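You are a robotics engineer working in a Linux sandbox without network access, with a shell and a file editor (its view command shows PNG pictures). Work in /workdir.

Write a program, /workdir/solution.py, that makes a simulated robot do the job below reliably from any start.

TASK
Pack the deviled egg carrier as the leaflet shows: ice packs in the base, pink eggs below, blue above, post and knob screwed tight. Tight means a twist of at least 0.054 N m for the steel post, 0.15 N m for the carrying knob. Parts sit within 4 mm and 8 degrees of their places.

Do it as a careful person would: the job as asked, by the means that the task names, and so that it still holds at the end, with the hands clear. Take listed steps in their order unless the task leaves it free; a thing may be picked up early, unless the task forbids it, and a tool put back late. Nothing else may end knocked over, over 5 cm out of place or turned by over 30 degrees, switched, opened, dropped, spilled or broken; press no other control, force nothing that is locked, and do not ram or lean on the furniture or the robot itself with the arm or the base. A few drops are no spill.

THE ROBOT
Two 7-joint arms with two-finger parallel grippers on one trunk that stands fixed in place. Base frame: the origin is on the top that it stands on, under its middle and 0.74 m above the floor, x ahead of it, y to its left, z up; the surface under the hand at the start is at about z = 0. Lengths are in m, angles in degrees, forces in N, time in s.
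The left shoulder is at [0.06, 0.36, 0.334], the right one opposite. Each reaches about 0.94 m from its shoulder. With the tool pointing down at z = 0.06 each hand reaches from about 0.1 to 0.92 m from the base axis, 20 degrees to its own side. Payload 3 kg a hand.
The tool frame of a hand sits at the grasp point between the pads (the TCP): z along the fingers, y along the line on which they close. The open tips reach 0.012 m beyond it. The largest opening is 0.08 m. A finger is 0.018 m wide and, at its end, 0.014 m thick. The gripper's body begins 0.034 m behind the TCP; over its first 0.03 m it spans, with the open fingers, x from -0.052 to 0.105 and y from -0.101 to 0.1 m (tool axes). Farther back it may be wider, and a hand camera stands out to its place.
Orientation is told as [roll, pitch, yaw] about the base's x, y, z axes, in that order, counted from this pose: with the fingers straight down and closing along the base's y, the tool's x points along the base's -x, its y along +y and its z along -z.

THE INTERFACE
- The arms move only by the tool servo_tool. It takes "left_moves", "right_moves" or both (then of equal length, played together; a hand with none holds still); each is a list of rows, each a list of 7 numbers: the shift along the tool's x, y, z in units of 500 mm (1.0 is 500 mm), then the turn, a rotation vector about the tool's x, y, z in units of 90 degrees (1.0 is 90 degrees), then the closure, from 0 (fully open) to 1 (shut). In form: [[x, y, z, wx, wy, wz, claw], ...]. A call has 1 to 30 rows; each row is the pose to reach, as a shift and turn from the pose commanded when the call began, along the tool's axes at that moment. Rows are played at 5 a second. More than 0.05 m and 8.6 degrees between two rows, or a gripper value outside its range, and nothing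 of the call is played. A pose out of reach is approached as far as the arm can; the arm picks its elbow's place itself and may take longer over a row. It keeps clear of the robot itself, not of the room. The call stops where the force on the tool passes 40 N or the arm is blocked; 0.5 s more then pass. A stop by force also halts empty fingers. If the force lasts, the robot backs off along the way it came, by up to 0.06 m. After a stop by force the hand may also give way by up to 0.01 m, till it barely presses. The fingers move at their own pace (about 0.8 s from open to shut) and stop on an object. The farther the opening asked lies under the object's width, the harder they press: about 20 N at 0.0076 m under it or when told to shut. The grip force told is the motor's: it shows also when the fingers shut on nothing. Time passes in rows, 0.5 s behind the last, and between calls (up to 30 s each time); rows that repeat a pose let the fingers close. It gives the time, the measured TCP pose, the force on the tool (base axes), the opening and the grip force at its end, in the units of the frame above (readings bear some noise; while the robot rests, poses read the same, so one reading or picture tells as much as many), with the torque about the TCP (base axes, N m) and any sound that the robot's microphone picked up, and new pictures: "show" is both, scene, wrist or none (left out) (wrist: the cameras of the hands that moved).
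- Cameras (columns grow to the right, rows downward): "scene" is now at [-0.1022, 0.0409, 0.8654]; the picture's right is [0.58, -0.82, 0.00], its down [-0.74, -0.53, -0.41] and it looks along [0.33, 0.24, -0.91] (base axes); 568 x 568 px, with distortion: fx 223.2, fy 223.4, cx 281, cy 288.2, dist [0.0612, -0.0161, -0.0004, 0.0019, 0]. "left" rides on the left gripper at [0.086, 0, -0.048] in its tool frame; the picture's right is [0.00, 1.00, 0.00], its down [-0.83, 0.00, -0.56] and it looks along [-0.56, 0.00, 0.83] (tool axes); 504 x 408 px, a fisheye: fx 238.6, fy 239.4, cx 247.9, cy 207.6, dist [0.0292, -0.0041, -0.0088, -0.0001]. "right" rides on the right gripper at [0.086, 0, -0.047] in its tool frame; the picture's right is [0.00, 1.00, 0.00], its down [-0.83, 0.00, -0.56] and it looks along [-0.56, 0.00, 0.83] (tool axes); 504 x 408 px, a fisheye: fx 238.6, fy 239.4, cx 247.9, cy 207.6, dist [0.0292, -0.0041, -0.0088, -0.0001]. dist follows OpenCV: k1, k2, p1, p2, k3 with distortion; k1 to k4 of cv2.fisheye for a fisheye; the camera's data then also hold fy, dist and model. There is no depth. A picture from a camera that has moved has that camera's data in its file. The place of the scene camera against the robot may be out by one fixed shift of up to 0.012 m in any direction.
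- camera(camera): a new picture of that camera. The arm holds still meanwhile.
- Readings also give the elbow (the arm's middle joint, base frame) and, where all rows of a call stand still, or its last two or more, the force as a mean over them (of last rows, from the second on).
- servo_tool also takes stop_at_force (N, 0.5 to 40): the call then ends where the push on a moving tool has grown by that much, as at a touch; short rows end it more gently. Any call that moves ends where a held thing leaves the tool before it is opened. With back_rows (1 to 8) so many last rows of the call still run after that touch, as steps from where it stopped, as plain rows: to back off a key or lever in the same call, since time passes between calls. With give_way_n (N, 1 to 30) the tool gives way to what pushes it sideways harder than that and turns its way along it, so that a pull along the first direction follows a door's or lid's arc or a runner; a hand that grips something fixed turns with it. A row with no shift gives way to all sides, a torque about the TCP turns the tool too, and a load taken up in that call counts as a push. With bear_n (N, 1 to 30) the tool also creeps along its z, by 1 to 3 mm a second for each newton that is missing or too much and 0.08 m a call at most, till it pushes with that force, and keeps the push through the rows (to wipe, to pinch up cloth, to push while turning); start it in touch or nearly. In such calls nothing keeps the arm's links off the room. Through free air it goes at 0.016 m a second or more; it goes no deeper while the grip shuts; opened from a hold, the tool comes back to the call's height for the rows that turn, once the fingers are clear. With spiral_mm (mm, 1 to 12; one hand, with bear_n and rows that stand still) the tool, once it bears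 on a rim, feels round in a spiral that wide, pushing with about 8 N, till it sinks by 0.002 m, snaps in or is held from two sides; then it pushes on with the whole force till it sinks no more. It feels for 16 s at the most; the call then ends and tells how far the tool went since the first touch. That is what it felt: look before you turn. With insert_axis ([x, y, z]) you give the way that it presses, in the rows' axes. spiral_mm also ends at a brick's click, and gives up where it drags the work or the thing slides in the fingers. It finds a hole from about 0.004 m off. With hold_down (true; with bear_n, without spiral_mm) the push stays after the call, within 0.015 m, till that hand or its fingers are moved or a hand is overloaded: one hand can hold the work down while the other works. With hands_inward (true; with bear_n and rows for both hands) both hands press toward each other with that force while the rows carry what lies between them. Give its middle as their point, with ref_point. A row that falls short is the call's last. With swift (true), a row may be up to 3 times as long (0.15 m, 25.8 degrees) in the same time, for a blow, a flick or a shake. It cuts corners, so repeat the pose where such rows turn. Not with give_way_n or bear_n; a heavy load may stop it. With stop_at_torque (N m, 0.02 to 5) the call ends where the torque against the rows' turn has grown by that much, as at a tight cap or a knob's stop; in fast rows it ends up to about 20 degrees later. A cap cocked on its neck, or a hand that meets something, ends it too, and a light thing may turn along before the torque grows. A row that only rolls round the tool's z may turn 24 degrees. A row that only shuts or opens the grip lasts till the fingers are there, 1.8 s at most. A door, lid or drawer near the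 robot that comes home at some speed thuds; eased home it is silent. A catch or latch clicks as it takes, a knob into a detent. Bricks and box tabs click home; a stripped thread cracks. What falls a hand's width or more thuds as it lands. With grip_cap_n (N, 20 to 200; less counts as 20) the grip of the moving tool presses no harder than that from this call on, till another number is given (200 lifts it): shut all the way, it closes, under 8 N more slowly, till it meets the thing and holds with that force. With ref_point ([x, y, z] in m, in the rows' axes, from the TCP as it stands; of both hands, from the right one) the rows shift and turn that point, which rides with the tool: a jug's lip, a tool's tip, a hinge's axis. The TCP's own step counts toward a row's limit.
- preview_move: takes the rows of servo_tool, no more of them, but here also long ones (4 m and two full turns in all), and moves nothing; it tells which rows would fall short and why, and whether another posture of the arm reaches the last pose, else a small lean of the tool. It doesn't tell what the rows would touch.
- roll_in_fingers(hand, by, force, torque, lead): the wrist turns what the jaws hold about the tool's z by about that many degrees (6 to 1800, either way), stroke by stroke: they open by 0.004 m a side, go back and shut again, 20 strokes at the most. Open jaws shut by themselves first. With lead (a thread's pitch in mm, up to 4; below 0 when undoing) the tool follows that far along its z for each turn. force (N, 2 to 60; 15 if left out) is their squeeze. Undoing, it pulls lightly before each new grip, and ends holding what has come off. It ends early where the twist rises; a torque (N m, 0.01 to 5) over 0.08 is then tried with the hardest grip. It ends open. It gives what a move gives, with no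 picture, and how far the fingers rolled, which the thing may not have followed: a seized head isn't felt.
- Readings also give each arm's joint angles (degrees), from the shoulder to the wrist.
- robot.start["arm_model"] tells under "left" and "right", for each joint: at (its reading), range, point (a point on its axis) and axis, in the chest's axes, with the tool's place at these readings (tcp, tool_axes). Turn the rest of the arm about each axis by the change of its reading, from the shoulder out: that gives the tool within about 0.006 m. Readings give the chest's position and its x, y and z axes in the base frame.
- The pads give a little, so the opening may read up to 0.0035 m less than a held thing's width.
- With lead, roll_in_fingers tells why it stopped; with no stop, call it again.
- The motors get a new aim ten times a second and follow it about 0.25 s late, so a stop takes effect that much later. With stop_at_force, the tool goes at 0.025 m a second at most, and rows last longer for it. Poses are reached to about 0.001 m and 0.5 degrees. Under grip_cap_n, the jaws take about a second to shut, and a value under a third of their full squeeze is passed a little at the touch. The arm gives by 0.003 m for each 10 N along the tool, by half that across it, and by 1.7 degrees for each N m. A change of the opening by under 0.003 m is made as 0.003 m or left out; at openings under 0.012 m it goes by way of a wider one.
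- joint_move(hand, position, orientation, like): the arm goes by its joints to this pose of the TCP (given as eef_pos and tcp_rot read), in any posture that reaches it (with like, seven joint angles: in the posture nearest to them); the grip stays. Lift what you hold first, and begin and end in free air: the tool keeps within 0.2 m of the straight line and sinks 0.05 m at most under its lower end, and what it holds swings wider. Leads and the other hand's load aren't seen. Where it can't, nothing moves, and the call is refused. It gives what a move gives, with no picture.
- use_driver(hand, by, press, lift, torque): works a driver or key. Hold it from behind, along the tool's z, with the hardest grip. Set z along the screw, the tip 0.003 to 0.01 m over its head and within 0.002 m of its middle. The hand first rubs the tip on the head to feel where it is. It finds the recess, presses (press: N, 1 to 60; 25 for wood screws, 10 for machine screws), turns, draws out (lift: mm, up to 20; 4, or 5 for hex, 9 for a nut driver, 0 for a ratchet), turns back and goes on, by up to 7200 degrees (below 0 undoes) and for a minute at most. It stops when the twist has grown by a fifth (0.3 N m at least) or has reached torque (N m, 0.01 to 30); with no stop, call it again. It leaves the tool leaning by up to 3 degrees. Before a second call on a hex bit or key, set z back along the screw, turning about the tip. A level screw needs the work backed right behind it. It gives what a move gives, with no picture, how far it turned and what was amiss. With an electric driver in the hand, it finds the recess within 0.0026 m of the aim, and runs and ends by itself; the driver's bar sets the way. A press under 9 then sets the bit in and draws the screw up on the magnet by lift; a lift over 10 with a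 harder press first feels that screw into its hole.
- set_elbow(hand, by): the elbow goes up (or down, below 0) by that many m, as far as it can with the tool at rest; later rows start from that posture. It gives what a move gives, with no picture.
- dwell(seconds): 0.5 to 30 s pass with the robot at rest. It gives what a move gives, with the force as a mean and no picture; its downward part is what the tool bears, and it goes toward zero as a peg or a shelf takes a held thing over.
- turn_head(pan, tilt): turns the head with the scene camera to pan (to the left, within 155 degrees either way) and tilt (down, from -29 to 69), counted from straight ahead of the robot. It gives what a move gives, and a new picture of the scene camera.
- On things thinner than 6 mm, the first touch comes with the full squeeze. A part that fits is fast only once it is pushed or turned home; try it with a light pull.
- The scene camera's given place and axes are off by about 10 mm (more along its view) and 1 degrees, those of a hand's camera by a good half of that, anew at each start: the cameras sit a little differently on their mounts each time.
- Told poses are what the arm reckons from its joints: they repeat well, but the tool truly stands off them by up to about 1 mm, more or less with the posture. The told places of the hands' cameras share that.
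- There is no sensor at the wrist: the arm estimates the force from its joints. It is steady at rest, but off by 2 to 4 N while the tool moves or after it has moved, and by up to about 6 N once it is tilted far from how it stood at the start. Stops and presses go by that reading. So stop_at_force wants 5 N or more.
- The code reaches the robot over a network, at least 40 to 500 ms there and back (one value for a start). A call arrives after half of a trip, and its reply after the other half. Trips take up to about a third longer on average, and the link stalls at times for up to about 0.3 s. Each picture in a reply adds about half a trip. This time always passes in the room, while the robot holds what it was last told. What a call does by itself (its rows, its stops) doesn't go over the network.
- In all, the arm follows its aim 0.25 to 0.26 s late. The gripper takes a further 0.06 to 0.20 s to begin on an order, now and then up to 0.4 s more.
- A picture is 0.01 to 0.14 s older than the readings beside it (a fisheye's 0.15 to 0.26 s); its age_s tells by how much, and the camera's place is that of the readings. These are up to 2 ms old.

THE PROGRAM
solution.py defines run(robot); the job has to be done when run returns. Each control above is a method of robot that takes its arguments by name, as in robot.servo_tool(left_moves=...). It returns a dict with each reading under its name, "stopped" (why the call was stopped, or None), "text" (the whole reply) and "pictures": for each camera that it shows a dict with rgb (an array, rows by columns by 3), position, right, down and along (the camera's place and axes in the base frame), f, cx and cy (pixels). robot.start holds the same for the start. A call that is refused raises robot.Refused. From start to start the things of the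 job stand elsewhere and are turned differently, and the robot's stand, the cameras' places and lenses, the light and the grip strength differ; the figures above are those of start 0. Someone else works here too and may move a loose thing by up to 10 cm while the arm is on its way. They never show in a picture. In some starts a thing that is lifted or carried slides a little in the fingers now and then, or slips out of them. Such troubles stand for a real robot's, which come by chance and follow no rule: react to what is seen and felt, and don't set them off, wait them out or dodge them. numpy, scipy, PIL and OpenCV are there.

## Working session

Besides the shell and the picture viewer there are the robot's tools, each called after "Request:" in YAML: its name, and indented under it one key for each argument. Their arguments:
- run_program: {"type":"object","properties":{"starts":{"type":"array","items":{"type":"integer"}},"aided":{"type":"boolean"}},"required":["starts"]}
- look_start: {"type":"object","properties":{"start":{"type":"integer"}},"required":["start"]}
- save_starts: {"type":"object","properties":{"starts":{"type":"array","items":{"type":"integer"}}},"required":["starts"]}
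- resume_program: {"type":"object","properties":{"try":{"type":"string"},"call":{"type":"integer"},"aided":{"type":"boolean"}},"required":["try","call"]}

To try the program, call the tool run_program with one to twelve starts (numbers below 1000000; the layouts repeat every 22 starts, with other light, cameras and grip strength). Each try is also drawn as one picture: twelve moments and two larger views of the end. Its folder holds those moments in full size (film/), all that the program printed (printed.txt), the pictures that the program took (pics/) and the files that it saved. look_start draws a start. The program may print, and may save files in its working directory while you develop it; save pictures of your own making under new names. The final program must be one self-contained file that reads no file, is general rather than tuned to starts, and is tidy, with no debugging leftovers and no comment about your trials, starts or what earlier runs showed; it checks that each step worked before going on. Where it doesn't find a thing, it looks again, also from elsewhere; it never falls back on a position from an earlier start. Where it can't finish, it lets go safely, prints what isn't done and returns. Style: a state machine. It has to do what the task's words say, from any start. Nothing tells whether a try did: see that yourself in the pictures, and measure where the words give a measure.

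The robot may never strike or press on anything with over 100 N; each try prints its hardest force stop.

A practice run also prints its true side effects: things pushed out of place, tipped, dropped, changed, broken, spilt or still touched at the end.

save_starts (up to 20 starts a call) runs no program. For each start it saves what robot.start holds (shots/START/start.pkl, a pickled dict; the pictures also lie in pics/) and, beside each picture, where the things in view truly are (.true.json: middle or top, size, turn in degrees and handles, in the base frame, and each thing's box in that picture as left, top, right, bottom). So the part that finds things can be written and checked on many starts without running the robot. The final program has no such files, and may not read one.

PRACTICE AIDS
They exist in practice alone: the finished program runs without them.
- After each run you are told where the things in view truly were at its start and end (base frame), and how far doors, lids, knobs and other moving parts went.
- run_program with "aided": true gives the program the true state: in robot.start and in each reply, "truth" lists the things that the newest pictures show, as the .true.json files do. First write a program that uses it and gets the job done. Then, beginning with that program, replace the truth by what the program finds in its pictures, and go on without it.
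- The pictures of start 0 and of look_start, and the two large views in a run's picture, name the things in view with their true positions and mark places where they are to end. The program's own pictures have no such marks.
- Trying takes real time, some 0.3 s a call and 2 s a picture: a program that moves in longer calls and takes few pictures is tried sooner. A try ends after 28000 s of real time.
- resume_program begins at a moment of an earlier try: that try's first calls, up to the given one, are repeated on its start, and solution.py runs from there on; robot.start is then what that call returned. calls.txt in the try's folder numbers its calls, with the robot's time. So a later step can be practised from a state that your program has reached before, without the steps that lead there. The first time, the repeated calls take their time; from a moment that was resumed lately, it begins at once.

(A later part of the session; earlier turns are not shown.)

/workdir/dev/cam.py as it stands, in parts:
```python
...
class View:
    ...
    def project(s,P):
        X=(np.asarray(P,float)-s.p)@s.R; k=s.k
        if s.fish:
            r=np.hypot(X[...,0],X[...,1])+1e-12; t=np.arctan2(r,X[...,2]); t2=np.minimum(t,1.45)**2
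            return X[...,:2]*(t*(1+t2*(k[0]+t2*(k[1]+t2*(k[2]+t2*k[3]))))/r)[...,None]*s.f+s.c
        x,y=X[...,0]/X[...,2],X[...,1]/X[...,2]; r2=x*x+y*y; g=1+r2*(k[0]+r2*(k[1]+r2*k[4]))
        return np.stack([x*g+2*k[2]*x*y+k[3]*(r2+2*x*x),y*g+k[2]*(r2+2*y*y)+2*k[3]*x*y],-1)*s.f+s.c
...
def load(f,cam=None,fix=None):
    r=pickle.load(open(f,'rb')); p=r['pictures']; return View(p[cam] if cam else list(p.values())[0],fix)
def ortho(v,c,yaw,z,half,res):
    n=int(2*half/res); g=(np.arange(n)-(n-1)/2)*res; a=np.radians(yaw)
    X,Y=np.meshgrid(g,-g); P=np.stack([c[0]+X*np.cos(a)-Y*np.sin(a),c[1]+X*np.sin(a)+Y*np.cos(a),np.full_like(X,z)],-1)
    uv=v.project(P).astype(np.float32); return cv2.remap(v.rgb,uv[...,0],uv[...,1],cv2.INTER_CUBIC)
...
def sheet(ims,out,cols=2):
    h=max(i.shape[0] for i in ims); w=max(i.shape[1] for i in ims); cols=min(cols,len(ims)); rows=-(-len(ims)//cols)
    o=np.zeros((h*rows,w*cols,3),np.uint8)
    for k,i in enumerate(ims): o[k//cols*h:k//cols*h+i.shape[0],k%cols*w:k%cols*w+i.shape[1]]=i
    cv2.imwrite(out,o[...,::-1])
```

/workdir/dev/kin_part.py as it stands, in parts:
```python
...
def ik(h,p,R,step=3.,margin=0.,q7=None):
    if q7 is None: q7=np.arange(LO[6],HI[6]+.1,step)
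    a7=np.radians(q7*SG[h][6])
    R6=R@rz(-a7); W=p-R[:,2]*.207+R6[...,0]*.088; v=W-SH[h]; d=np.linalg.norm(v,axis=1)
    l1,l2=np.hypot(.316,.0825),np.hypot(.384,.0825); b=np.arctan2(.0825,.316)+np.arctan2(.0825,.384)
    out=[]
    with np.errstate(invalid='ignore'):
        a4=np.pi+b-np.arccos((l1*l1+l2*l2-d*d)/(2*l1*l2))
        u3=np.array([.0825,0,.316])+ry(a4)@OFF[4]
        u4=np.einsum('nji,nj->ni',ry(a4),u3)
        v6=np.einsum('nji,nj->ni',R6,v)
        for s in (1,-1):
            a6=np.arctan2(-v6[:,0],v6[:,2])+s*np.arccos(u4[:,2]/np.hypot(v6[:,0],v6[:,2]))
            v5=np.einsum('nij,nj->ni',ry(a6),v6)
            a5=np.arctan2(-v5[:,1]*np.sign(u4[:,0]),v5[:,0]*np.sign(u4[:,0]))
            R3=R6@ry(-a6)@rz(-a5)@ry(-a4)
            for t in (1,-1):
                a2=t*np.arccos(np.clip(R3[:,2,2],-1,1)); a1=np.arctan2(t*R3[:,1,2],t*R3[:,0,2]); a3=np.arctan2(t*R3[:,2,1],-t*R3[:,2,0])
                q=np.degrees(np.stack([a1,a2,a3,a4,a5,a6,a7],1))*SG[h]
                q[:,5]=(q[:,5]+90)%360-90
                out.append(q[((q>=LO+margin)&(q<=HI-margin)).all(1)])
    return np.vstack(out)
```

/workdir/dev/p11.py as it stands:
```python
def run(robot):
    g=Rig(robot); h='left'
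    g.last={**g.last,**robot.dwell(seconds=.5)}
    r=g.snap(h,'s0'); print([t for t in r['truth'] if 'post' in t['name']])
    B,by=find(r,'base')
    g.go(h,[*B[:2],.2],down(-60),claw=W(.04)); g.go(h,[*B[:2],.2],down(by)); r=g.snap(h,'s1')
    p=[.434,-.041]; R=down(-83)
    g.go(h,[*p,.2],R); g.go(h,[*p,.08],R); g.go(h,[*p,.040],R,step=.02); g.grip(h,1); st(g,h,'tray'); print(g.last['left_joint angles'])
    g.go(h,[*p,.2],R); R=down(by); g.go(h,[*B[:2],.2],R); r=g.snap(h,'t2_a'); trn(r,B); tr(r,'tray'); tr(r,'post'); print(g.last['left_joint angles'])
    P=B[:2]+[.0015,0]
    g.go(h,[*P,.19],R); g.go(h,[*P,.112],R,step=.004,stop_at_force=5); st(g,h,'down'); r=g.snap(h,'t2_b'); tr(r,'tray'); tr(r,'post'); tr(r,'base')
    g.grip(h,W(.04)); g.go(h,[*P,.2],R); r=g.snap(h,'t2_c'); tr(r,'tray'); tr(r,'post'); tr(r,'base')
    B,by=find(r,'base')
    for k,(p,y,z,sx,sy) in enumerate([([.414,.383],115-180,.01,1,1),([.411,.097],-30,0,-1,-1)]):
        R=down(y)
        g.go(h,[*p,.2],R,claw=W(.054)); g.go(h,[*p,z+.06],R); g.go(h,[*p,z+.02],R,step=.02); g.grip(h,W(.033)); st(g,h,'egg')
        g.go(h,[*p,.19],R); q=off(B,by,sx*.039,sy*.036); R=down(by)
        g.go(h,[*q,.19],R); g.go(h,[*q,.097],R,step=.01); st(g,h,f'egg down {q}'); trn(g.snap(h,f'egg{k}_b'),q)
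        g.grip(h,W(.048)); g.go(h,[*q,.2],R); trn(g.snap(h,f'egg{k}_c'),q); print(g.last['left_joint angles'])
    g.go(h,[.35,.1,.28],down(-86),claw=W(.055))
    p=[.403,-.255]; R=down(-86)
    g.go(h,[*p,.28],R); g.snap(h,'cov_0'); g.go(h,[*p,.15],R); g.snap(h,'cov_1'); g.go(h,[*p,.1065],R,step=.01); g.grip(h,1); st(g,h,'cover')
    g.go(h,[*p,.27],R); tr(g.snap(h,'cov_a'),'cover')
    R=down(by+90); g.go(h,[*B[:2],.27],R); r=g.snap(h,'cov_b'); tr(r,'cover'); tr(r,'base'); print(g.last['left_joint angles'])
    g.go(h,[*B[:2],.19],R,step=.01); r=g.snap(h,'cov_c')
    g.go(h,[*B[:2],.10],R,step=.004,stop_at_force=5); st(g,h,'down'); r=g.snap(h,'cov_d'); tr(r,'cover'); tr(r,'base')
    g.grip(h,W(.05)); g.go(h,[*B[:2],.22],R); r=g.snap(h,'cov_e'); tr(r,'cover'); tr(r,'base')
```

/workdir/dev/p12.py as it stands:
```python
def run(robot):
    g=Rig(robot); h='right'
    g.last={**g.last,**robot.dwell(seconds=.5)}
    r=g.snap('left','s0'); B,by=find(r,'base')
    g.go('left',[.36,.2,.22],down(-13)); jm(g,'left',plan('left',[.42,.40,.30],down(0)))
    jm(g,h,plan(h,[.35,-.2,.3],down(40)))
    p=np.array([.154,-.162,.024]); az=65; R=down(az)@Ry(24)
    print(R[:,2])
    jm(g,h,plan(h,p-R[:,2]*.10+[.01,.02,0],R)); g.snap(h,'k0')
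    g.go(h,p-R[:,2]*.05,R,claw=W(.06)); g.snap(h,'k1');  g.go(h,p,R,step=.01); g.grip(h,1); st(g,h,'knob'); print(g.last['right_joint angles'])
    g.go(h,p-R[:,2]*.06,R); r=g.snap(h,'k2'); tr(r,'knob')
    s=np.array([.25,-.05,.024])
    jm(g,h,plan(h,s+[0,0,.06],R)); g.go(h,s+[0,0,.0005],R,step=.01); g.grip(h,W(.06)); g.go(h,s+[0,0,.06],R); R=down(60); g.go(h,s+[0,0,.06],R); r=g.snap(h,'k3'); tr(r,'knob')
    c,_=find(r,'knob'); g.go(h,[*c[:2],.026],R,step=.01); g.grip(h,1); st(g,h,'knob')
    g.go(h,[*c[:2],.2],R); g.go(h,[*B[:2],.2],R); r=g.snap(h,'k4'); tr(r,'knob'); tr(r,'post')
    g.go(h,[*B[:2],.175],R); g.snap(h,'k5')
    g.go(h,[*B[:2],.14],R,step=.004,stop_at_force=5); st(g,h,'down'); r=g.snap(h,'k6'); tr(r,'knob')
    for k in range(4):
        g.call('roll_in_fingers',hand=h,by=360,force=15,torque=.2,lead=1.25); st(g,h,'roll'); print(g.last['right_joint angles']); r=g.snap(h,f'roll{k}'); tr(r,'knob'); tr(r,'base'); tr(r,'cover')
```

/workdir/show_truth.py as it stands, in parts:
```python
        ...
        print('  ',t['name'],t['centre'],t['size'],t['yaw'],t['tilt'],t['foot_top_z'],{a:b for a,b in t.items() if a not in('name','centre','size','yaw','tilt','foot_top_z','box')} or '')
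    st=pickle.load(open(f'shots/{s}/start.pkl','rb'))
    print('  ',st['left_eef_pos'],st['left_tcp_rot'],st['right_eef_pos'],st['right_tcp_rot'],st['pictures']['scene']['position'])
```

```bash
cd /workdir; cat > /tmp/a.py <<'EOF'
import sys; sys.path.insert(0,'dev')
from cam import *
ims=[]
for s in range(22):
    st=pickle.load(open(f'shots/{s}/start.pkl','rb'))
    v=View(st['pictures']['scene'])
    o=ortho(v,(.35,.25),-90,0,.85,.005)
    cv2.putText(o,str(s),(5,20),0,.7,(255,255,255),2); ims.append(o)
    print(s,st['left_eef_pos'],st['left_joint angles'],st['right_eef_pos'],st['right_joint angles'],st['head pan, tilt'])
sheet(ims,'v/a.png',6)
EOF
python3 /tmp/a.py
```

```text
0 [0.3773, 0.441, 0.3182] [-15.2, -39.9, 0.8, 157.4, 0.6, 62.5, -14.9] [0.5627, 0.0826, 0.2511] [1.3, 35.2, 49.2, 94.3, -29.1, 64.0, 58.4] [35.3, 65.8]
1 [0.3116, 0.4657, 0.325] [4.9, -58.0, -24.7, 162.8, -21.7, 73.9, -2.3] [0.5235, 0.0728, 0.3255] [38.3, 15.3, 5.3, 99.3, -1.5, 65.4, 44.2] [10.8, 64.3]
2 [0.3493, 0.5081, 0.2584] [4.0, -40.9, -33.2, 162.7, -25.5, 55.9, -7.3] [0.6451, 0.0134, 0.2633] [27.9, 29.3, 5.8, 87.6, -3.2, 63.3, 34.4] [35.6, 62.6]
3 [0.0692, 0.7797, 0.3408] [-87.4, -22.6, -1.2, 141.0, -0.6, 61.7, -88.4] [0.5163, 0.0394, 0.2716] [37.0, 13.3, 4.5, 110.3, -1.2, 56.4, 42.0] [33.8, 61.4]
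4 [0.3332, 0.5139, 0.2849] [5.0, -47.9, -34.5, 161.5, -28.0, 63.7, -6.5] [0.5741, 0.0708, 0.2684] [37.5, 24.6, 2.9, 94.1, -1.4, 61.3, 40.8] [31.8, 61.1]
5 [0.386, 0.4737, 0.262] [-20.8, -31.2, 1.6, 160.3, 1.1, 50.9, -20.1] [0.5218, 0.0009, 0.2973] [33.3, 8.4, 4.9, 113.2, -0.6, 58.4, 38.6] [7.3, 64.4]
6 [0.0689, 0.7797, 0.2448] [-89.6, -14.8, 0.9, 149.0, 0.3, 45.8, -89.0] [0.4802, 0.0678, 0.2431] [41.0, 14.3, 4.8, 113.5, -1.5, 52.3, 46.6] [35.8, 62.2]
7 [0.4369, 0.5167, 0.3515] [-21.9, -25.4, -0.6, 141.7, -0.3, 63.6, -22.3] [0.5549, 0.0721, 0.3229] [37.7, 19.6, 4.0, 93.4, -1.5, 67.1, 42.0] [8.0, 65.7]
8 [0.4292, 0.4566, 0.3509] [-14.8, -30.4, 0.1, 145.8, 0.1, 64.6, -14.7] [0.4842, 0.0327, 0.2561] [38.0, 9.8, 5.0, 117.7, -1.1, 52.5, 43.5] [1.9, 65.8]
9 [0.4926, 0.4831, 0.3308] [-15.7, -16.6, -0.2, 136.9, -0.1, 59.7, -15.9] [0.5682, -0.0174, 0.2636] [29.0, 15.0, 5.4, 109.3, -1.7, 55.9, 35.1] [5.2, 62.0]
10 [0.414, 0.5461, 0.3516] [-28.0, -26.9, 0.2, 143.0, 0.1, 63.9, -27.8] [0.5487, 0.111, 0.294] [40.0, 24.9, 4.8, 89.9, -2.2, 65.3, 45.3] [29.7, 60.3]
11 [0.44, 0.5118, 0.3374] [-20.8, -24.4, -1.0, 143.0, -0.5, 61.4, -21.4] [0.5709, 0.0437, 0.316] [34.4, 18.8, 4.5, 95.7, -1.6, 65.6, 39.3] [33.4, 60.4]
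12 [0.3392, 0.51, 0.3352] [-30.8, -43.2, 2.3, 156.8, 1.7, 66.3, -29.8] [0.4764, 0.0936, 0.2754] [43.5, 14.6, 4.3, 107.9, -1.3, 57.5, 48.3] [24.0, 62.1]
13 [0.4583, 0.4854, 0.3515] [-16.4, -23.6, -1.0, 140.2, -0.4, 63.4, -17.1] [0.5145, 0.0415, 0.2621] [37.2, 14.0, 4.5, 110.9, -1.3, 55.1, 42.4] [5.9, 59.5]
14 [0.4196, 0.4447, 0.3515] [-14.2, -32.9, 0.8, 147.6, 0.5, 65.2, -13.7] [0.5556, 0.0668, 0.3251] [37.2, 19.0, 4.1, 94.1, -1.4, 67.1, 41.6] [32.2, 62.7]
15 [0.0687, 0.78, 0.2537] [-90.3, -15.7, 1.5, 148.5, 0.6, 47.2, -89.2] [0.5523, 0.0923, 0.3071] [38.0, 22.4, 5.5, 91.7, -2.3, 66.0, 44.0] [34.8, 59.1]
16 [0.4739, 0.4967, 0.2434] [-20.4, -11.9, 2.2, 146.3, 0.7, 45.6, -18.8] [0.5501, 0.1031, 0.3442] [40.1, 22.3, 4.0, 86.3, -1.6, 71.4, 44.3] [31.9, 62.3]
17 [0.3975, 0.4338, 0.2567] [-14.6, -30.6, 2.4, 160.7, 1.6, 49.9, -13.6] [0.614, -0.0125, 0.3432] [27.6, 18.4, 5.2, 92.3, -1.7, 69.4, 33.2] [-0.2, 66.9]
18 [0.5349, 0.4242, 0.3461] [-7.6, -12.3, -0.1, 130.3, 0.0, 62.1, -7.6] [0.6005, 0.0032, 0.3081] [29.5, 19.1, 5.0, 96.4, -1.8, 64.6, 35.0] [8.6, 63.5]
19 [0.0695, 0.7795, 0.2698] [-89.2, -17.4, 0.5, 147.3, 0.2, 50.1, -89.0] [0.6036, 0.0793, 0.2462] [34.7, 31.1, 5.2, 87.3, -3.0, 61.7, 40.7] [35.5, 60.4]
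20 [0.0689, 0.7796, 0.2606] [-90.1, -16.5, 1.3, 148.0, 0.5, 48.5, -89.1] [0.5259, 0.0769, 0.2696] [-4.6, 30.2, 55.7, 101.5, -27.7, 63.3, 60.5] [34.8, 57.1]
21 [0.4697, 0.3844, 0.2957] [-4.8, -21.4, 1.4, 146.8, 0.6, 54.6, -3.9] [0.4706, -0.1177, 0.3405] [67.0, -15.1, -34.4, 131.0, -9.6, 61.9, 38.1] [-0.4, 65.0]
```

View /workdir/v/a.png

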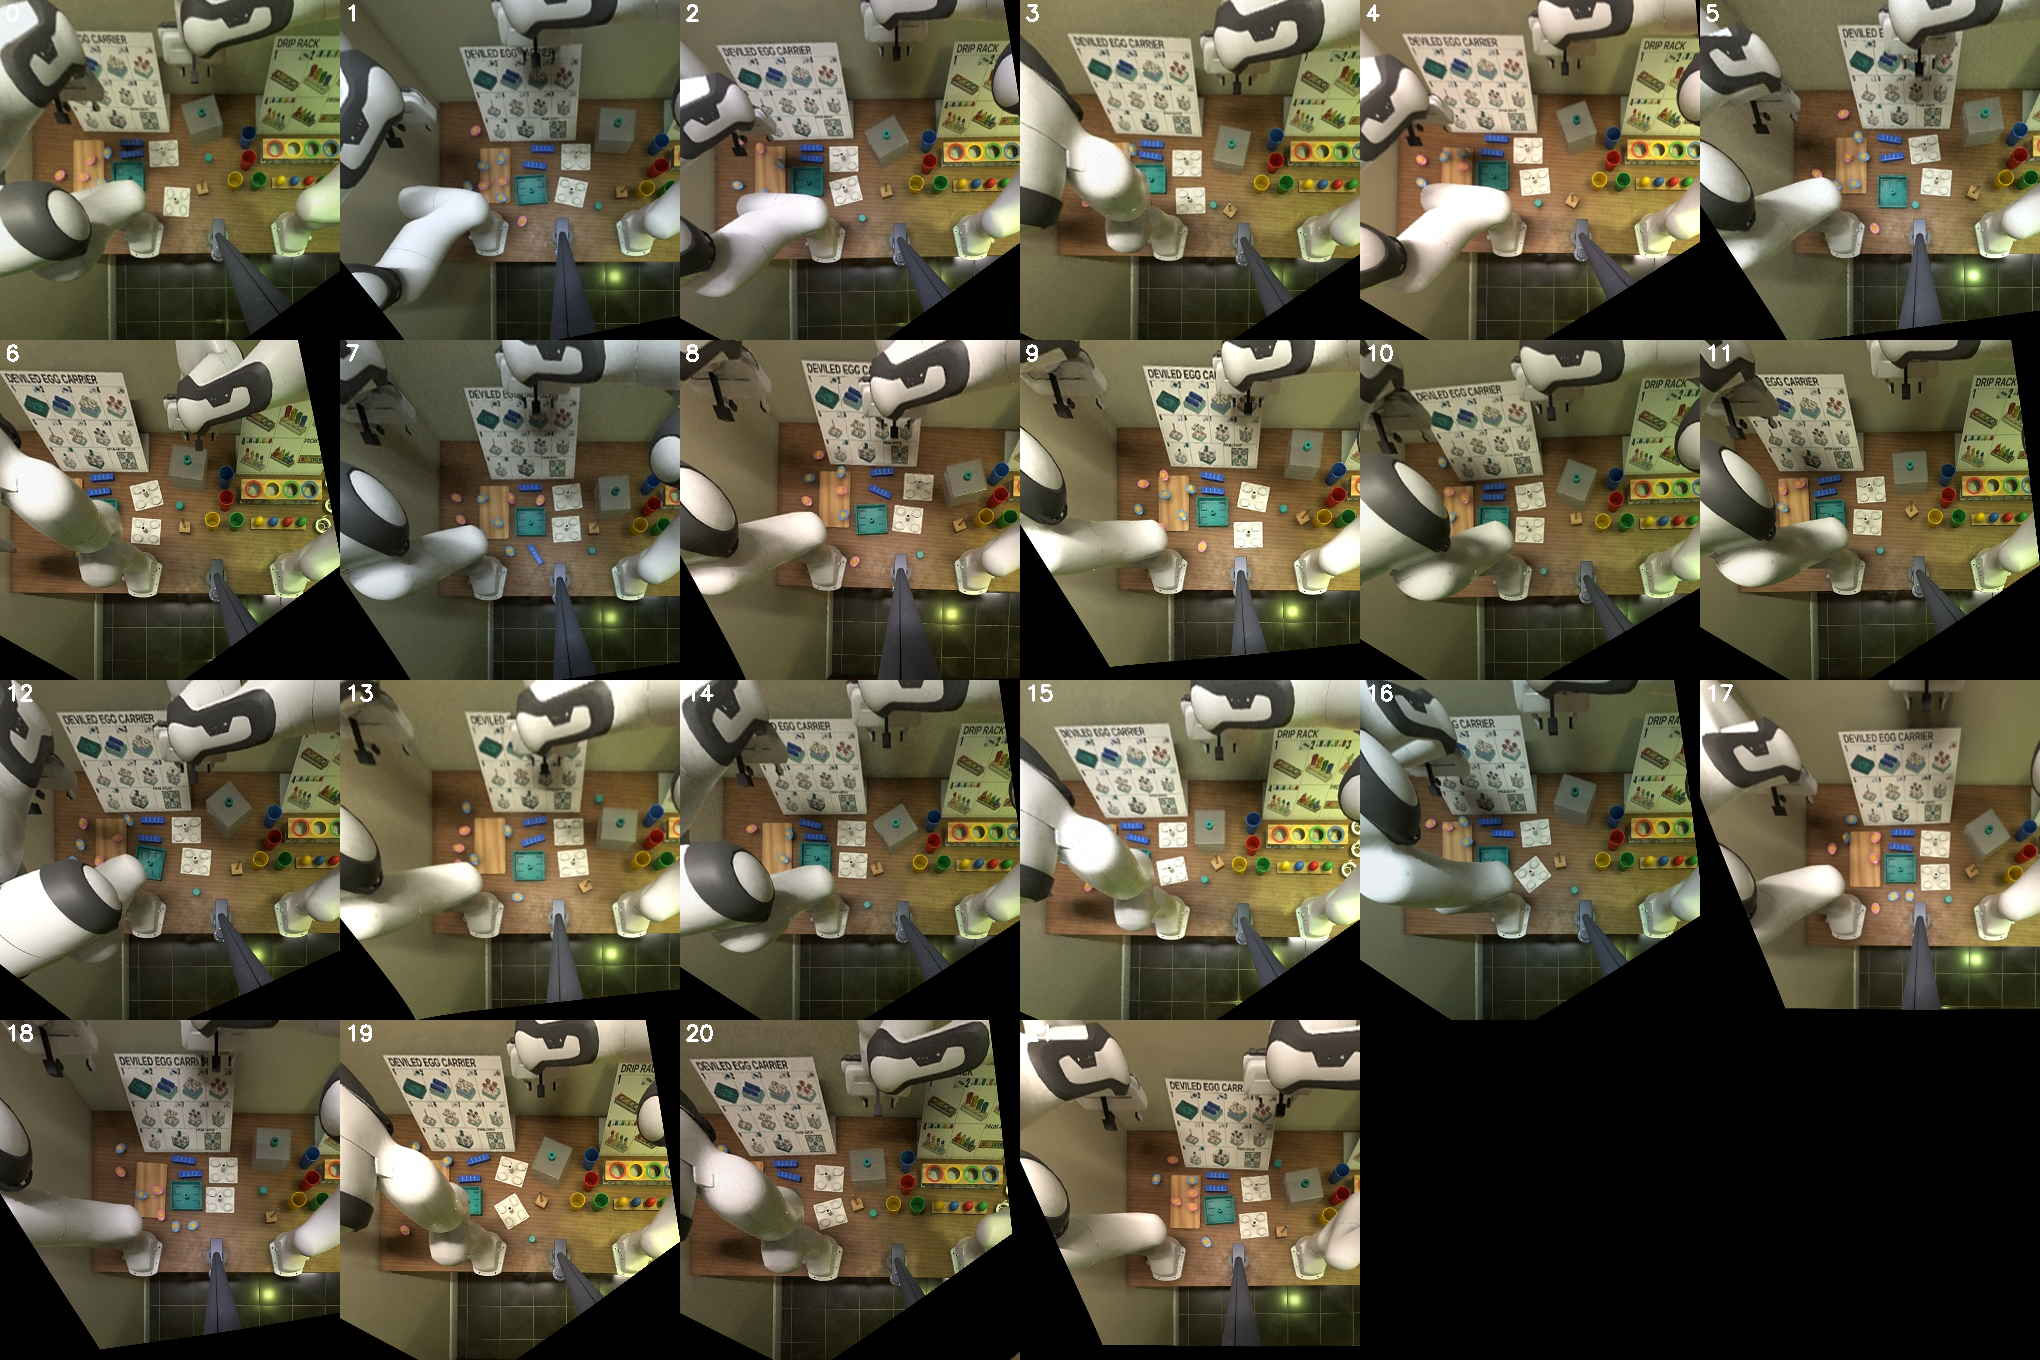

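```bash
cd /workdir; mkdir -p src; cat > src/a_arm.py <<'EOF'
"""Packs the deviled egg carrier: ice packs, lower tray, pink eggs, post, upper tray, blue eggs, cover, knob.

Lengths are in metres and angles in degrees unless a name says otherwise. Poses are 4 x 4 matrices in the base frame.
"""
import itertools

import cv2
import numpy as np
from scipy.optimize import least_squares
from scipy.spatial.transform import Rotation

HANDS = ('left', 'right')
OTHER = {'left': 'right', 'right': 'left'}


# ---------------------------------------------------------------------------------------------------------------------
# Poses
# ---------------------------------------------------------------------------------------------------------------------

def spin(axis, radians):
    """Rotation matrices about one coordinate axis, for any array of angles."""
    cos, sin = np.cos(radians), np.sin(radians)
    a, b = (axis + 1) % 3, (axis + 2) % 3
    out = np.zeros(np.shape(radians) + (3, 3))
    out[..., axis, axis] = 1
    out[..., a, a] = out[..., b, b] = cos
    out[..., a, b], out[..., b, a] = -sin, sin
    return out


def pose(x=0., y=0., z=0., yaw=0., pitch=0., roll=0.):
    out = np.eye(4)
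    out[:3, :3] = spin(2, np.radians(yaw)) @ spin(1, np.radians(pitch)) @ spin(0, np.radians(roll))
    out[:3, 3] = x, y, z
    return out


DOWN = np.diag([-1., 1., -1., 1.])


def shifted(frame, by):
    out = frame.copy()
    out[..., :3, 3] += by
    return out


def carried(frame, points):
    return points @ np.swapaxes(frame[..., :3, :3], -1, -2) + frame[..., None, :3, 3]


def yaw_of(frame):
    return float(np.degrees(np.arctan2(frame[1, 0], frame[0, 0])))


def tilt_of(frame):
    return float(np.degrees(np.arccos(min(1., abs(frame[2, 2])))))


def wrapped(angle, period=360.):
    return (angle + period / 2) % period - period / 2


def apart(a, b):
    return float(np.hypot(*(a[:2, 3] - b[:2, 3])))


def turn_between(a, b):
    return float(np.degrees(Rotation.from_matrix(a[:3, :3].T @ b[:3, :3]).magnitude()))


def between(a, b, shares):
    """Poses on the straight way from a to b."""
    shares = np.asarray(shares, float)[:, None]
    turn = Rotation.from_matrix(a[:3, :3].T @ b[:3, :3]).as_rotvec()
    out = np.tile(np.eye(4), (len(shares), 1, 1))
    out[:, :3, :3] = a[:3, :3] @ Rotation.from_rotvec(shares * turn).as_matrix()
    out[:, :3, 3] = a[:3, 3] + shares * (b[:3, 3] - a[:3, 3])
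    return out


# ---------------------------------------------------------------------------------------------------------------------
# The arms: kinematics and shape
# ---------------------------------------------------------------------------------------------------------------------

SHOULDER = {'left': np.array([.06, .36, .334]), 'right': np.array([.06, -.36, .334])}
JOINT_SIGN = {'left': np.array([-1., 1, -1, 1, -1, 1, -1]), 'right': np.ones(7)}
JOINT_LOW = np.array([-164., -99, -164, 6, -164, -33, -209])
JOINT_HIGH = np.array([164., 99, 164, 174, 164, 179, 119])
JOINT_SPARE = np.array([10., 6, 10, 3, 5, 4, 14])
LINK = np.array([[0, 0, 0], [0, 0, 0], [0, 0, .316], [.0825, 0, 0], [-.0825, 0, .384], [0, 0, 0], [-.088, 0, 0]])
TOOL_LENGTH = .207


def link_frames(hand, joints):
    """Frames of the seven links and of the tool, for any array of postures."""
    angles = np.radians(np.asarray(joints, float) * JOINT_SIGN[hand])
    frames = np.zeros(angles.shape[:-1] + (8, 4, 4))
    frames[..., 3, 3] = 1
    axes, place = np.eye(3), SHOULDER[hand]
    for j in range(7):
        place = place + axes @ LINK[j]
        axes = axes @ spin(1 if j % 2 else 2, angles[..., j])
        frames[..., j, :3, :3], frames[..., j, :3, 3] = axes, place
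    frames[..., 7, :3, :3], frames[..., 7, :3, 3] = axes, place + axes[..., 2] * TOOL_LENGTH
    return frames


def tool_at(hand, joints):
    return link_frames(hand, joints)[..., 7, :, :]


def postures(hand, tool, last_joint=None):
    """All postures that reach a tool pose with room to the joint limits, in closed form over the last joint."""
    if last_joint is None:
        last_joint = np.arange(JOINT_LOW[6] + JOINT_SPARE[6], JOINT_HIGH[6] - JOINT_SPARE[6], 3.)
    a7 = np.radians(last_joint * JOINT_SIGN[hand][6])
    wrist_axes = tool[:3, :3] @ spin(2, -a7)
    reach = tool[:3, 3] - tool[:3, 2] * TOOL_LENGTH - wrist_axes @ LINK[6] - SHOULDER[hand]
    upper, fore = np.linalg.norm(LINK[2] + LINK[3]), np.linalg.norm(LINK[4])
    bend = np.arctan2(LINK[3, 0], LINK[2, 2]) + np.arctan2(LINK[3, 0], LINK[4, 2])
    found = []
    with np.errstate(invalid='ignore'):
        a4 = np.pi + bend - np.arccos((upper ** 2 + fore ** 2 - (reach ** 2).sum(1)) / (2 * upper * fore))
        in_fore = (LINK[2] + LINK[3]) @ spin(1, a4) + LINK[4]
        in_wrist = np.einsum('nji,nj->ni', wrist_axes, reach)
        side = np.sign(in_fore[:, 0])
        for flip in (1, -1):
            a6 = (np.arctan2(-in_wrist[:, 0], in_wrist[:, 2])
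                  + flip * np.arccos(in_fore[:, 2] / np.hypot(in_wrist[:, 0], in_wrist[:, 2])))
            turned = np.einsum('nij,nj->ni', spin(1, a6), in_wrist)
            a5 = np.arctan2(-turned[:, 1] * side, turned[:, 0] * side)
            axes = wrist_axes @ spin(1, -a6) @ spin(2, -a5) @ spin(1, -a4)
            for lean in (1, -1):
                a1 = np.arctan2(lean * axes[:, 1, 2], lean * axes[:, 0, 2])
                a2 = lean * np.arccos(np.clip(axes[:, 2, 2], -1, 1))
                a3 = np.arctan2(lean * axes[:, 2, 1], -lean * axes[:, 2, 0])
                found.append(np.stack([a1, a2, a3, a4, a5, a6, a7], 1))
        joints = np.degrees(np.vstack(found)) * JOINT_SIGN[hand]
        joints[:, 5] = (joints[:, 5] + 90) % 360 - 90
        return joints[((joints >= JOINT_LOW + JOINT_SPARE) & (joints <= JOINT_HIGH - JOINT_SPARE)).all(1)]


def strain(joints):
    """How awkward postures are: 0 for an upright, unwound arm that is far from its limits."""
    joints = np.asarray(joints)
    room = np.minimum(joints - JOINT_LOW, JOINT_HIGH - joints) / JOINT_SPARE
    return ((np.abs(joints[..., 2]) + np.abs(joints[..., 4])) / 100 + np.abs(joints[..., 6]) / 600
            + (np.clip(2.5 - room, 0, None) ** 2).sum(-1) / 4)


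def balls(start, end, count, radius):
    return np.column_stack([np.linspace(start, end, count), np.full(count, radius)])


LINK_BALLS = {
    1: np.vstack([balls((0, -.075, 0), (0, .075, 0), 3, .06), balls((0, 0, .07), (0, 0, .19), 3, .06)]),
    2: np.vstack([balls((0, 0, -.09), (0, 0, -.04), 2, .06), balls((.04, .04, -.025), (.0825, .07, 0), 2, .062)]),
    3: np.vstack([balls((0, 0, 0), (0, -.07, 0), 2, .062), balls((-.05, -.035, .035), (-.0825, 0, .11), 3, .06)]),
    4: np.vstack([balls((0, 0, -.22), (0, .04, -.17), 2, .056), balls((0, .075, -.13), (0, .09, -.06), 3, .036),
                  balls((0, .02, 0), (0, .082, 0), 2, .053)]),
    5: np.vstack([balls((-.04, 0, 0), (-.088, 0, .02), 2, .053), balls((-.088, 0, -.04), (-.088, 0, 0), 2, .05)]),
}
HAND_BALLS = np.vstack([
    balls((-.009, -.09, -.047), (-.009, .09, -.047), 13, .012), balls((.009, -.09, -.047), (.009, .09, -.047), 13, .012),
    balls((0, -.073, -.072), (0, .073, -.072), 7, .031), balls((0, -.073, -.098), (0, .073, -.098), 5, .031),
    balls((-.04, -.007, -.056), (-.04, .007, -.056), 2, .013), balls((-.035, 0, -.075), (.05, 0, -.09), 4, .02),
    balls((.085, 0, -.062), (.097, 0, -.068), 2, .017), balls((.075, 0, -.085), (.095, 0, -.085), 2, .018),
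    balls((0, 0, -.135), (0, 0, -.135), 1, .046), balls((0, .05, -.135), (0, .072, -.135), 2, .026)])


def finger_balls(opening):
    one = np.vstack([balls((-.003, .007, .005), (.003, .007, .005), 2, .0072),
                     balls((-.003, .007, -.005), (.003, .007, -.005), 2, .0072),
                     balls((0, .011, -.014), (0, .017, -.026), 2, .0105)]) + (0, opening / 2, 0, 0)
    return np.vstack([one, one * (1, -1, 1, 1)])


def placed_balls(frame, shape):
    centres = carried(frame, shape[:, :3])
    return np.concatenate([centres, np.broadcast_to(shape[:, 3:], centres.shape[:-1] + (1,))], -1)


def arm_balls(frames, links=tuple(LINK_BALLS)):
    return np.concatenate([placed_balls(frames[..., link, :, :], LINK_BALLS[link]) for link in links], -2)


def ball_gap(these, those):
    gaps = np.linalg.norm(these[..., :, None, :3] - those[..., None, :, :3], axis=-1)
    return (gaps - these[..., :, None, 3] - those[..., None, :, 3]).min((-1, -2))
EOF
cat > /tmp/a.py <<'EOF'
import sys,pickle; sys.path.insert(0,'dev')
exec(open('src/a_arm.py').read())
from cam import *
np.set_printoptions(precision=3,suppress=True,linewidth=200)
ims=[]
for s in (7,3,21):
    st=pickle.load(open(f'shots/{s}/start.pkl','rb'))
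    v=View(st['pictures']['scene']); im=cv2.resize(v.rgb,None,fx=2,fy=2,interpolation=cv2.INTER_CUBIC)
    for h in HANDS:
        F=link_frames(h,st[h+'_joint angles']); print(F[7][:3,3],st[h+'_eef_pos'],len(postures(h,F[7])))
        B=np.vstack([arm_balls(F),placed_balls(F[7],HAND_BALLS),placed_balls(F[7],finger_balls(.08))])
        m=np.zeros(im.shape[:2],np.uint8)
        d=np.random.default_rng(0).normal(size=(300,3)); d/=np.linalg.norm(d,axis=1)[:,None]
        for b in B:
            P=b[:3]+d*b[3]
            if ((P-v.p)@v.R[:,2]).min()<.05: continue
            uv=v.project(P)*2+.5
            if np.abs(uv).max()<3000: cv2.fillConvexPoly(m,cv2.convexHull(uv.astype(np.int32)),255)
        c,_=cv2.findContours(m,cv2.RETR_LIST,cv2.CHAIN_APPROX_NONE); cv2.drawContours(im,c,-1,(255,0,0),1)
    ims.append(im[:900])
sheet(ims[:2],'v/a.png',2)
for q in ([67.0, -37.8, -37.0, 172.6, -33.1, 45.1, -33.6],[71.1, -43.0, -30.0, 163.2, -23.9, 58.2, 47.4]):
    B=arm_balls(link_frames('left',q)); print((B[:,1]+B[:,3]).max())
EOF
python3 /tmp/a.py
```

```text
[0.437 0.517 0.352] [0.4369, 0.5167, 0.3515] 65
[0.555 0.072 0.323] [0.5549, 0.0721, 0.3229] 36
[0.069 0.779 0.34 ] [0.0692, 0.7797, 0.3408] 50
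[0.516 0.04  0.272] [0.5163, 0.0394, 0.2716] 43
[0.47  0.384 0.296] [0.4697, 0.3844, 0.2957] 65
[ 0.471 -0.117  0.341] [0.4706, -0.1177, 0.3405] 64
0.6242435299459119
0.6336717160329874
```

View /workdir/v/a.png

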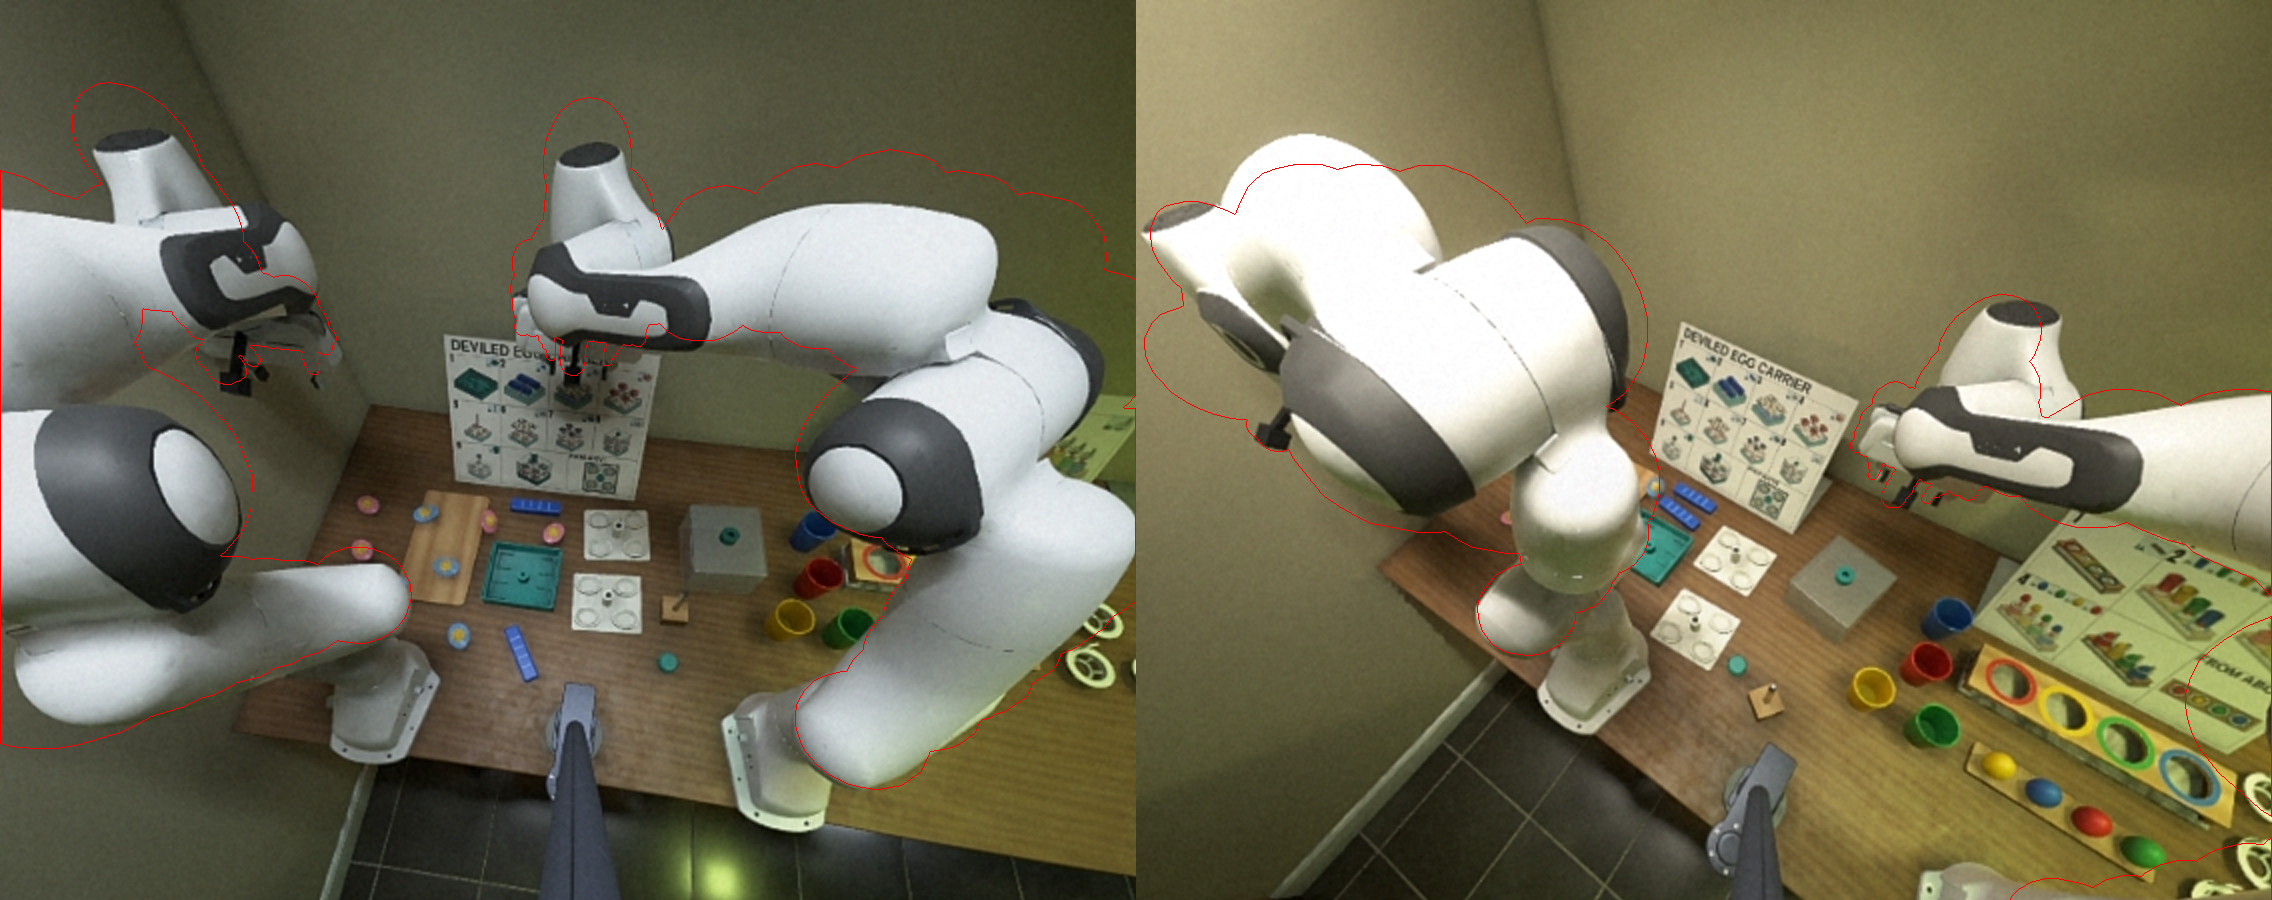

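```bash
cd /workdir; grep -h -i -B2 "refused" runs/*/printed.txt | cut -c1-420; grep -h -i "preview" runs/*/printed.txt | cut -c1-500 | head; cat dev/p4.py dev/p5.py | cut -c1-200; cat dev/ba0.py
```

```text
[-52.4, 11.8, 43.2, 152.6, 156.2, -20.2, -167.3]
   T carrier base [0.302, 0.43, 0.077] -89.0 0 [0.059, 0.094]
jm REFUSED [  6.7 -44.    6.3 170.3   5.4  53.7   8. ] it found no way there; nothing moved
   T carrier base [0.302, 0.43, 0.077] -89.0 0 [0.059, 0.094]
jm REFUSED [ 46.3 -24.3  -5.2 148.6  -2.6  55.6  43. ] it found no way there; nothing moved
jm REFUSED [-4.770e+01  1.620e+01 -2.000e-01  1.268e+02  1.000e-01  3.690e+01
--
   T pink deviled egg [0.311, 0.766, 0.016] -42.0 0 [0.0, 0.031]
   T pink deviled egg [0.298, 0.646, 0.026] 96.0 0 [0.01, 0.041]
jm REFUSED [ -53.3    9.8   42.7  152.1  161.8  -21.6 -174. ] it found no way there; nothing moved
  preview: every row is in reach
def run(robot):
    g=Rig(robot); h='left'
    N=[0,-20,0,140,0,60,0]
    jm(g,'right',near('right',[.42,-.3,.35],down(0),N))
    jm(g,h,near(h,[.40,.43,.25],down(90),[0,-20,0,140,0,60,-90]))
    jm(g,h,near(h,[.40,.43,.25],down(-90),[0,-20,0,140,0,60,90]))
    jm(g,h,near(h,[.40,.43,.25],down(180),[0,-20,0,140,0,60,-180]))
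    jm(g,h,near(h,[.40,.43,.25],down(0),N))
    # flipped posture over the base
    jm(g,h,near(h,[.301,.43,.09],down(0),[-18,20,11,152,145,-15,-150]))
    prev(g,h,[([.301,.43,.03],down(0))])
    g.go(h,[.301,.43,.03],down(0),step=.01,claw=W(.045)); st(g,h,'down'); print(g.last['left_joint angles'])
    g.grip(h,1); st(g,h,'grip')
    g.go(h,[.301,.43,.09],down(0),step=.01); st(g,h,'up'); print(g.last['left_joint angles'])
    r=g.snap(h,'held'); tr(r,'base')
    jm(g,h,near(h,[.34,.30,.25],down(0),N))
    r=g.snap(h,'held2'); tr(r,'base')
    jm(g,h,near(h,[.36,.1,.3],down(0),[50,-20,0,140,0,60,50]))
    jm(g,h,near(h,[.43,.77,.15],down(0),[-45,0,0,130,0,50,-45]))
    g.go(h,[.45,.77,.042],down(0),step=.01); st(g,h,'down')
    g.grip(h,W(.05))
    g.go(h,[.42,.75,.2],down(0))
    r=g.snap(h,'put'); tr(r,'base')
def run(robot):
    g=Rig(robot); h='left'
    jm(g,'right',plan('right',[.40,-.1,.30],down(90)@Ry(-56)))
    for y in (0,-90,90):
        jm(g,h,plan(h,[.40,.24,.27],down(y)))
        g.go('right',[.40,.05,.31],down(90)@Ry(-56))
        r=g.snap('right',f'hand{y}'); pickle.dump(g.pose(h),open(f'hand{y}_pose.pkl','wb'))
        g.go('right',[.40,-.1,.30],down(90)@Ry(-56))
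    jm(g,'right',plan('right',[.42,-.3,.35],down(0)))
    p=[.382,.609]; R=down(149-180)
    jm(g,h,plan(h,[*p,.1],R))
    g.go(h,[*p,.030],R,step=.015,claw=W(.06)); st(g,h,'down')
    g.grip(h,1,grip_cap_n=20); st(g,h,'grip')
    g.go(h,[*p,.07],R,step=.015); st(g,h,'up')
    r=g.snap(h,'held'); tr(r,'pink')
    jm(g,h,plan(h,[.40,.50,.07],down(0)))
    jm(g,h,plan(h,[.35,.1,.08],down(60)))
    jm(g,h,plan(h,[.40,.50,.15],down(-90)))
    jm(g,h,plan(h,[.40,.50,.15],down(0)@Ry(40)))
    jm(g,h,plan(h,[.40,.50,.15],down(0)))
    r=g.snap(h,'held2'); tr(r,'pink')
    jm(g,h,near(h,[.301,.43,.10],down(0),[-18,20,11,152,145,-15,-150]))
    jm(g,h,plan(h,[.40,.50,.15],down(0)))
    jm(g,h,plan(h,[.40,.50,.25],down(0)))
    r=g.snap(h,'held3'); tr(r,'pink')
    if jm(g,h,plan(h,[*p,.1],R)):
        g.go(h,[*p,.030],R,step=.015); g.grip(h,W(.055)); g.go(h,[*p,.12],R)
        r=g.snap(h,'put'); tr(r,'pink')
        jm(g,h,plan(h,[.45,.44,.2],down(0)))
        jm(g,h,plan(h,[.59,.44,.06],down(0)))
import sys; sys.path.insert(0,'dev')
from cam import *
from scipy.optimize import least_squares
import itertools
np.set_printoptions(precision=4,suppress=True,linewidth=150)
R='runs/005_start0/'
def calib(names):
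    V=[load(R+n+'.pkl') for n in names]
    sift=cv2.SIFT_create(contrastThreshold=.015,enable_precise_upscale=True); F=[]
    for v in V:
        m=np.zeros(v.rgb.shape[:2],np.uint8); cv2.circle(m,(248,207),250,255,-1); m[280:,:180]=0; m[280:,325:]=0
        k,d=sift.detectAndCompute(cv2.cvtColor(v.rgb,cv2.COLOR_RGB2GRAY),m); F.append((np.array([x.pt for x in k]),d,np.array([x.size for x in k])))
    M=[]
    for i,j in itertools.combinations(range(len(V)),2):
        mm=[a for a,b in cv2.BFMatcher().knnMatch(F[i][1],F[j][1],k=2) if a.distance<.7*b.distance and F[i][2][a.queryIdx]<8]
        if len(mm)>4: M.append((i,j,F[i][0][[a.queryIdx for a in mm]],F[j][0][[a.trainIdx for a in mm]]))
    def res(x):
        for v in V: v.set(x)
        o=[]
        for i,j,a,b in M:
            ra,rb=V[i].ray(a),V[j].ray(b); t=V[j].p-V[i].p
            o.append((np.cross(ra,rb)@t)/np.sqrt((np.cross(ra,t)**2).sum(1)+(np.cross(rb,t)**2).sum(1))*240)
        return np.concatenate(o)
    x=np.zeros(6)
    for s in (4,2,1,.5,.3): x=least_squares(res,x,loss='cauchy',f_scale=s,x_scale=.01).x
    r=res(x); print(len(r),(abs(r)<.5).sum(),np.median(abs(r)),x[:3]*1000,np.degrees(x[3:])); return x
xl=calib('leaf1 leaf2 base1 base2 base3 ice1 tray1 tray2 egg0 egg1 egg2'.split())
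calib('leaf1 base1 base3 tray1 tray2 egg0 egg2'.split())
xr=calib('post1 post2 post3 knob0 knob1 knob2 cover1 cover2 cover3'.split())
pickle.dump((xl,xr),open('dev/fix0.pkl','wb'))
v=load('shots/0/start.pkl','left',xl)
print('corner',v.on([417,261]), 'leaflet',v.on([503-371/2.5,407-503/2.5]),v.on([503-932/2.5,407-507/2.5]),'wall',v.on([503-55/2.5,407-830/2.5]))
```

```bash
cd /workdir; cat > /tmp/a.py <<'EOF'
import sys,pickle; sys.path.insert(0,'dev')
from cam import *
np.set_printoptions(precision=2,suppress=True,linewidth=200)
ims=[]
for s in range(22):
    st=pickle.load(open(f'shots/{s}/start.pkl','rb'))
    v=View(st['pictures']['scene'])
    o=ortho(v,(.35,.25),-90,0,.85,.005).astype(np.float32); o=cv2.GaussianBlur(o,(0,0),1)+3
    a=np.log(o[...,0]/o[...,1]); b=np.log(o[...,2]/o[...,1])
    roi=(slice(140,240),slice(170,270))
    a0,b0=np.median(a[roi]),np.median(b[roi]); print(s,round(a0,2),round(b0,2),end=' | ')
    im=np.stack([np.clip(128+(a-a0)*400,0,255),np.clip(128+(b-b0)*250,0,255),np.zeros_like(a)],-1).astype(np.uint8)
    im=np.dstack([im[...,0]]*3)
    ims.append(im)
sheet(ims[:18],'v/a.png',6)
EOF
python3 /tmp/a.py
```

```text
0 0.16 -0.54 | 1 0.14 -0.19 | 2 0.19 -0.39 | 3 0.19 -0.47 | 4 0.24 -0.47 | 5 0.17 -0.26 | 6 0.17 -0.57 | 7 0.14 -0.2 | 8 0.25 -0.28 | 9 0.19 -0.31 | 10 0.17 -0.5 | 11 0.17 -0.53 | 12 0.2 -0.39 | 13 0.19 -0.32 | 14 0.18 -0.44 | 15 0.16 -0.49 | 16 0.12 -0.41 | 17 0.22 -0.26 | 18 0.22 -0.21 | 19 0.23 -0.5 | 20 0.22 -0.55 | 21 0.25 -0.3 | 
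```

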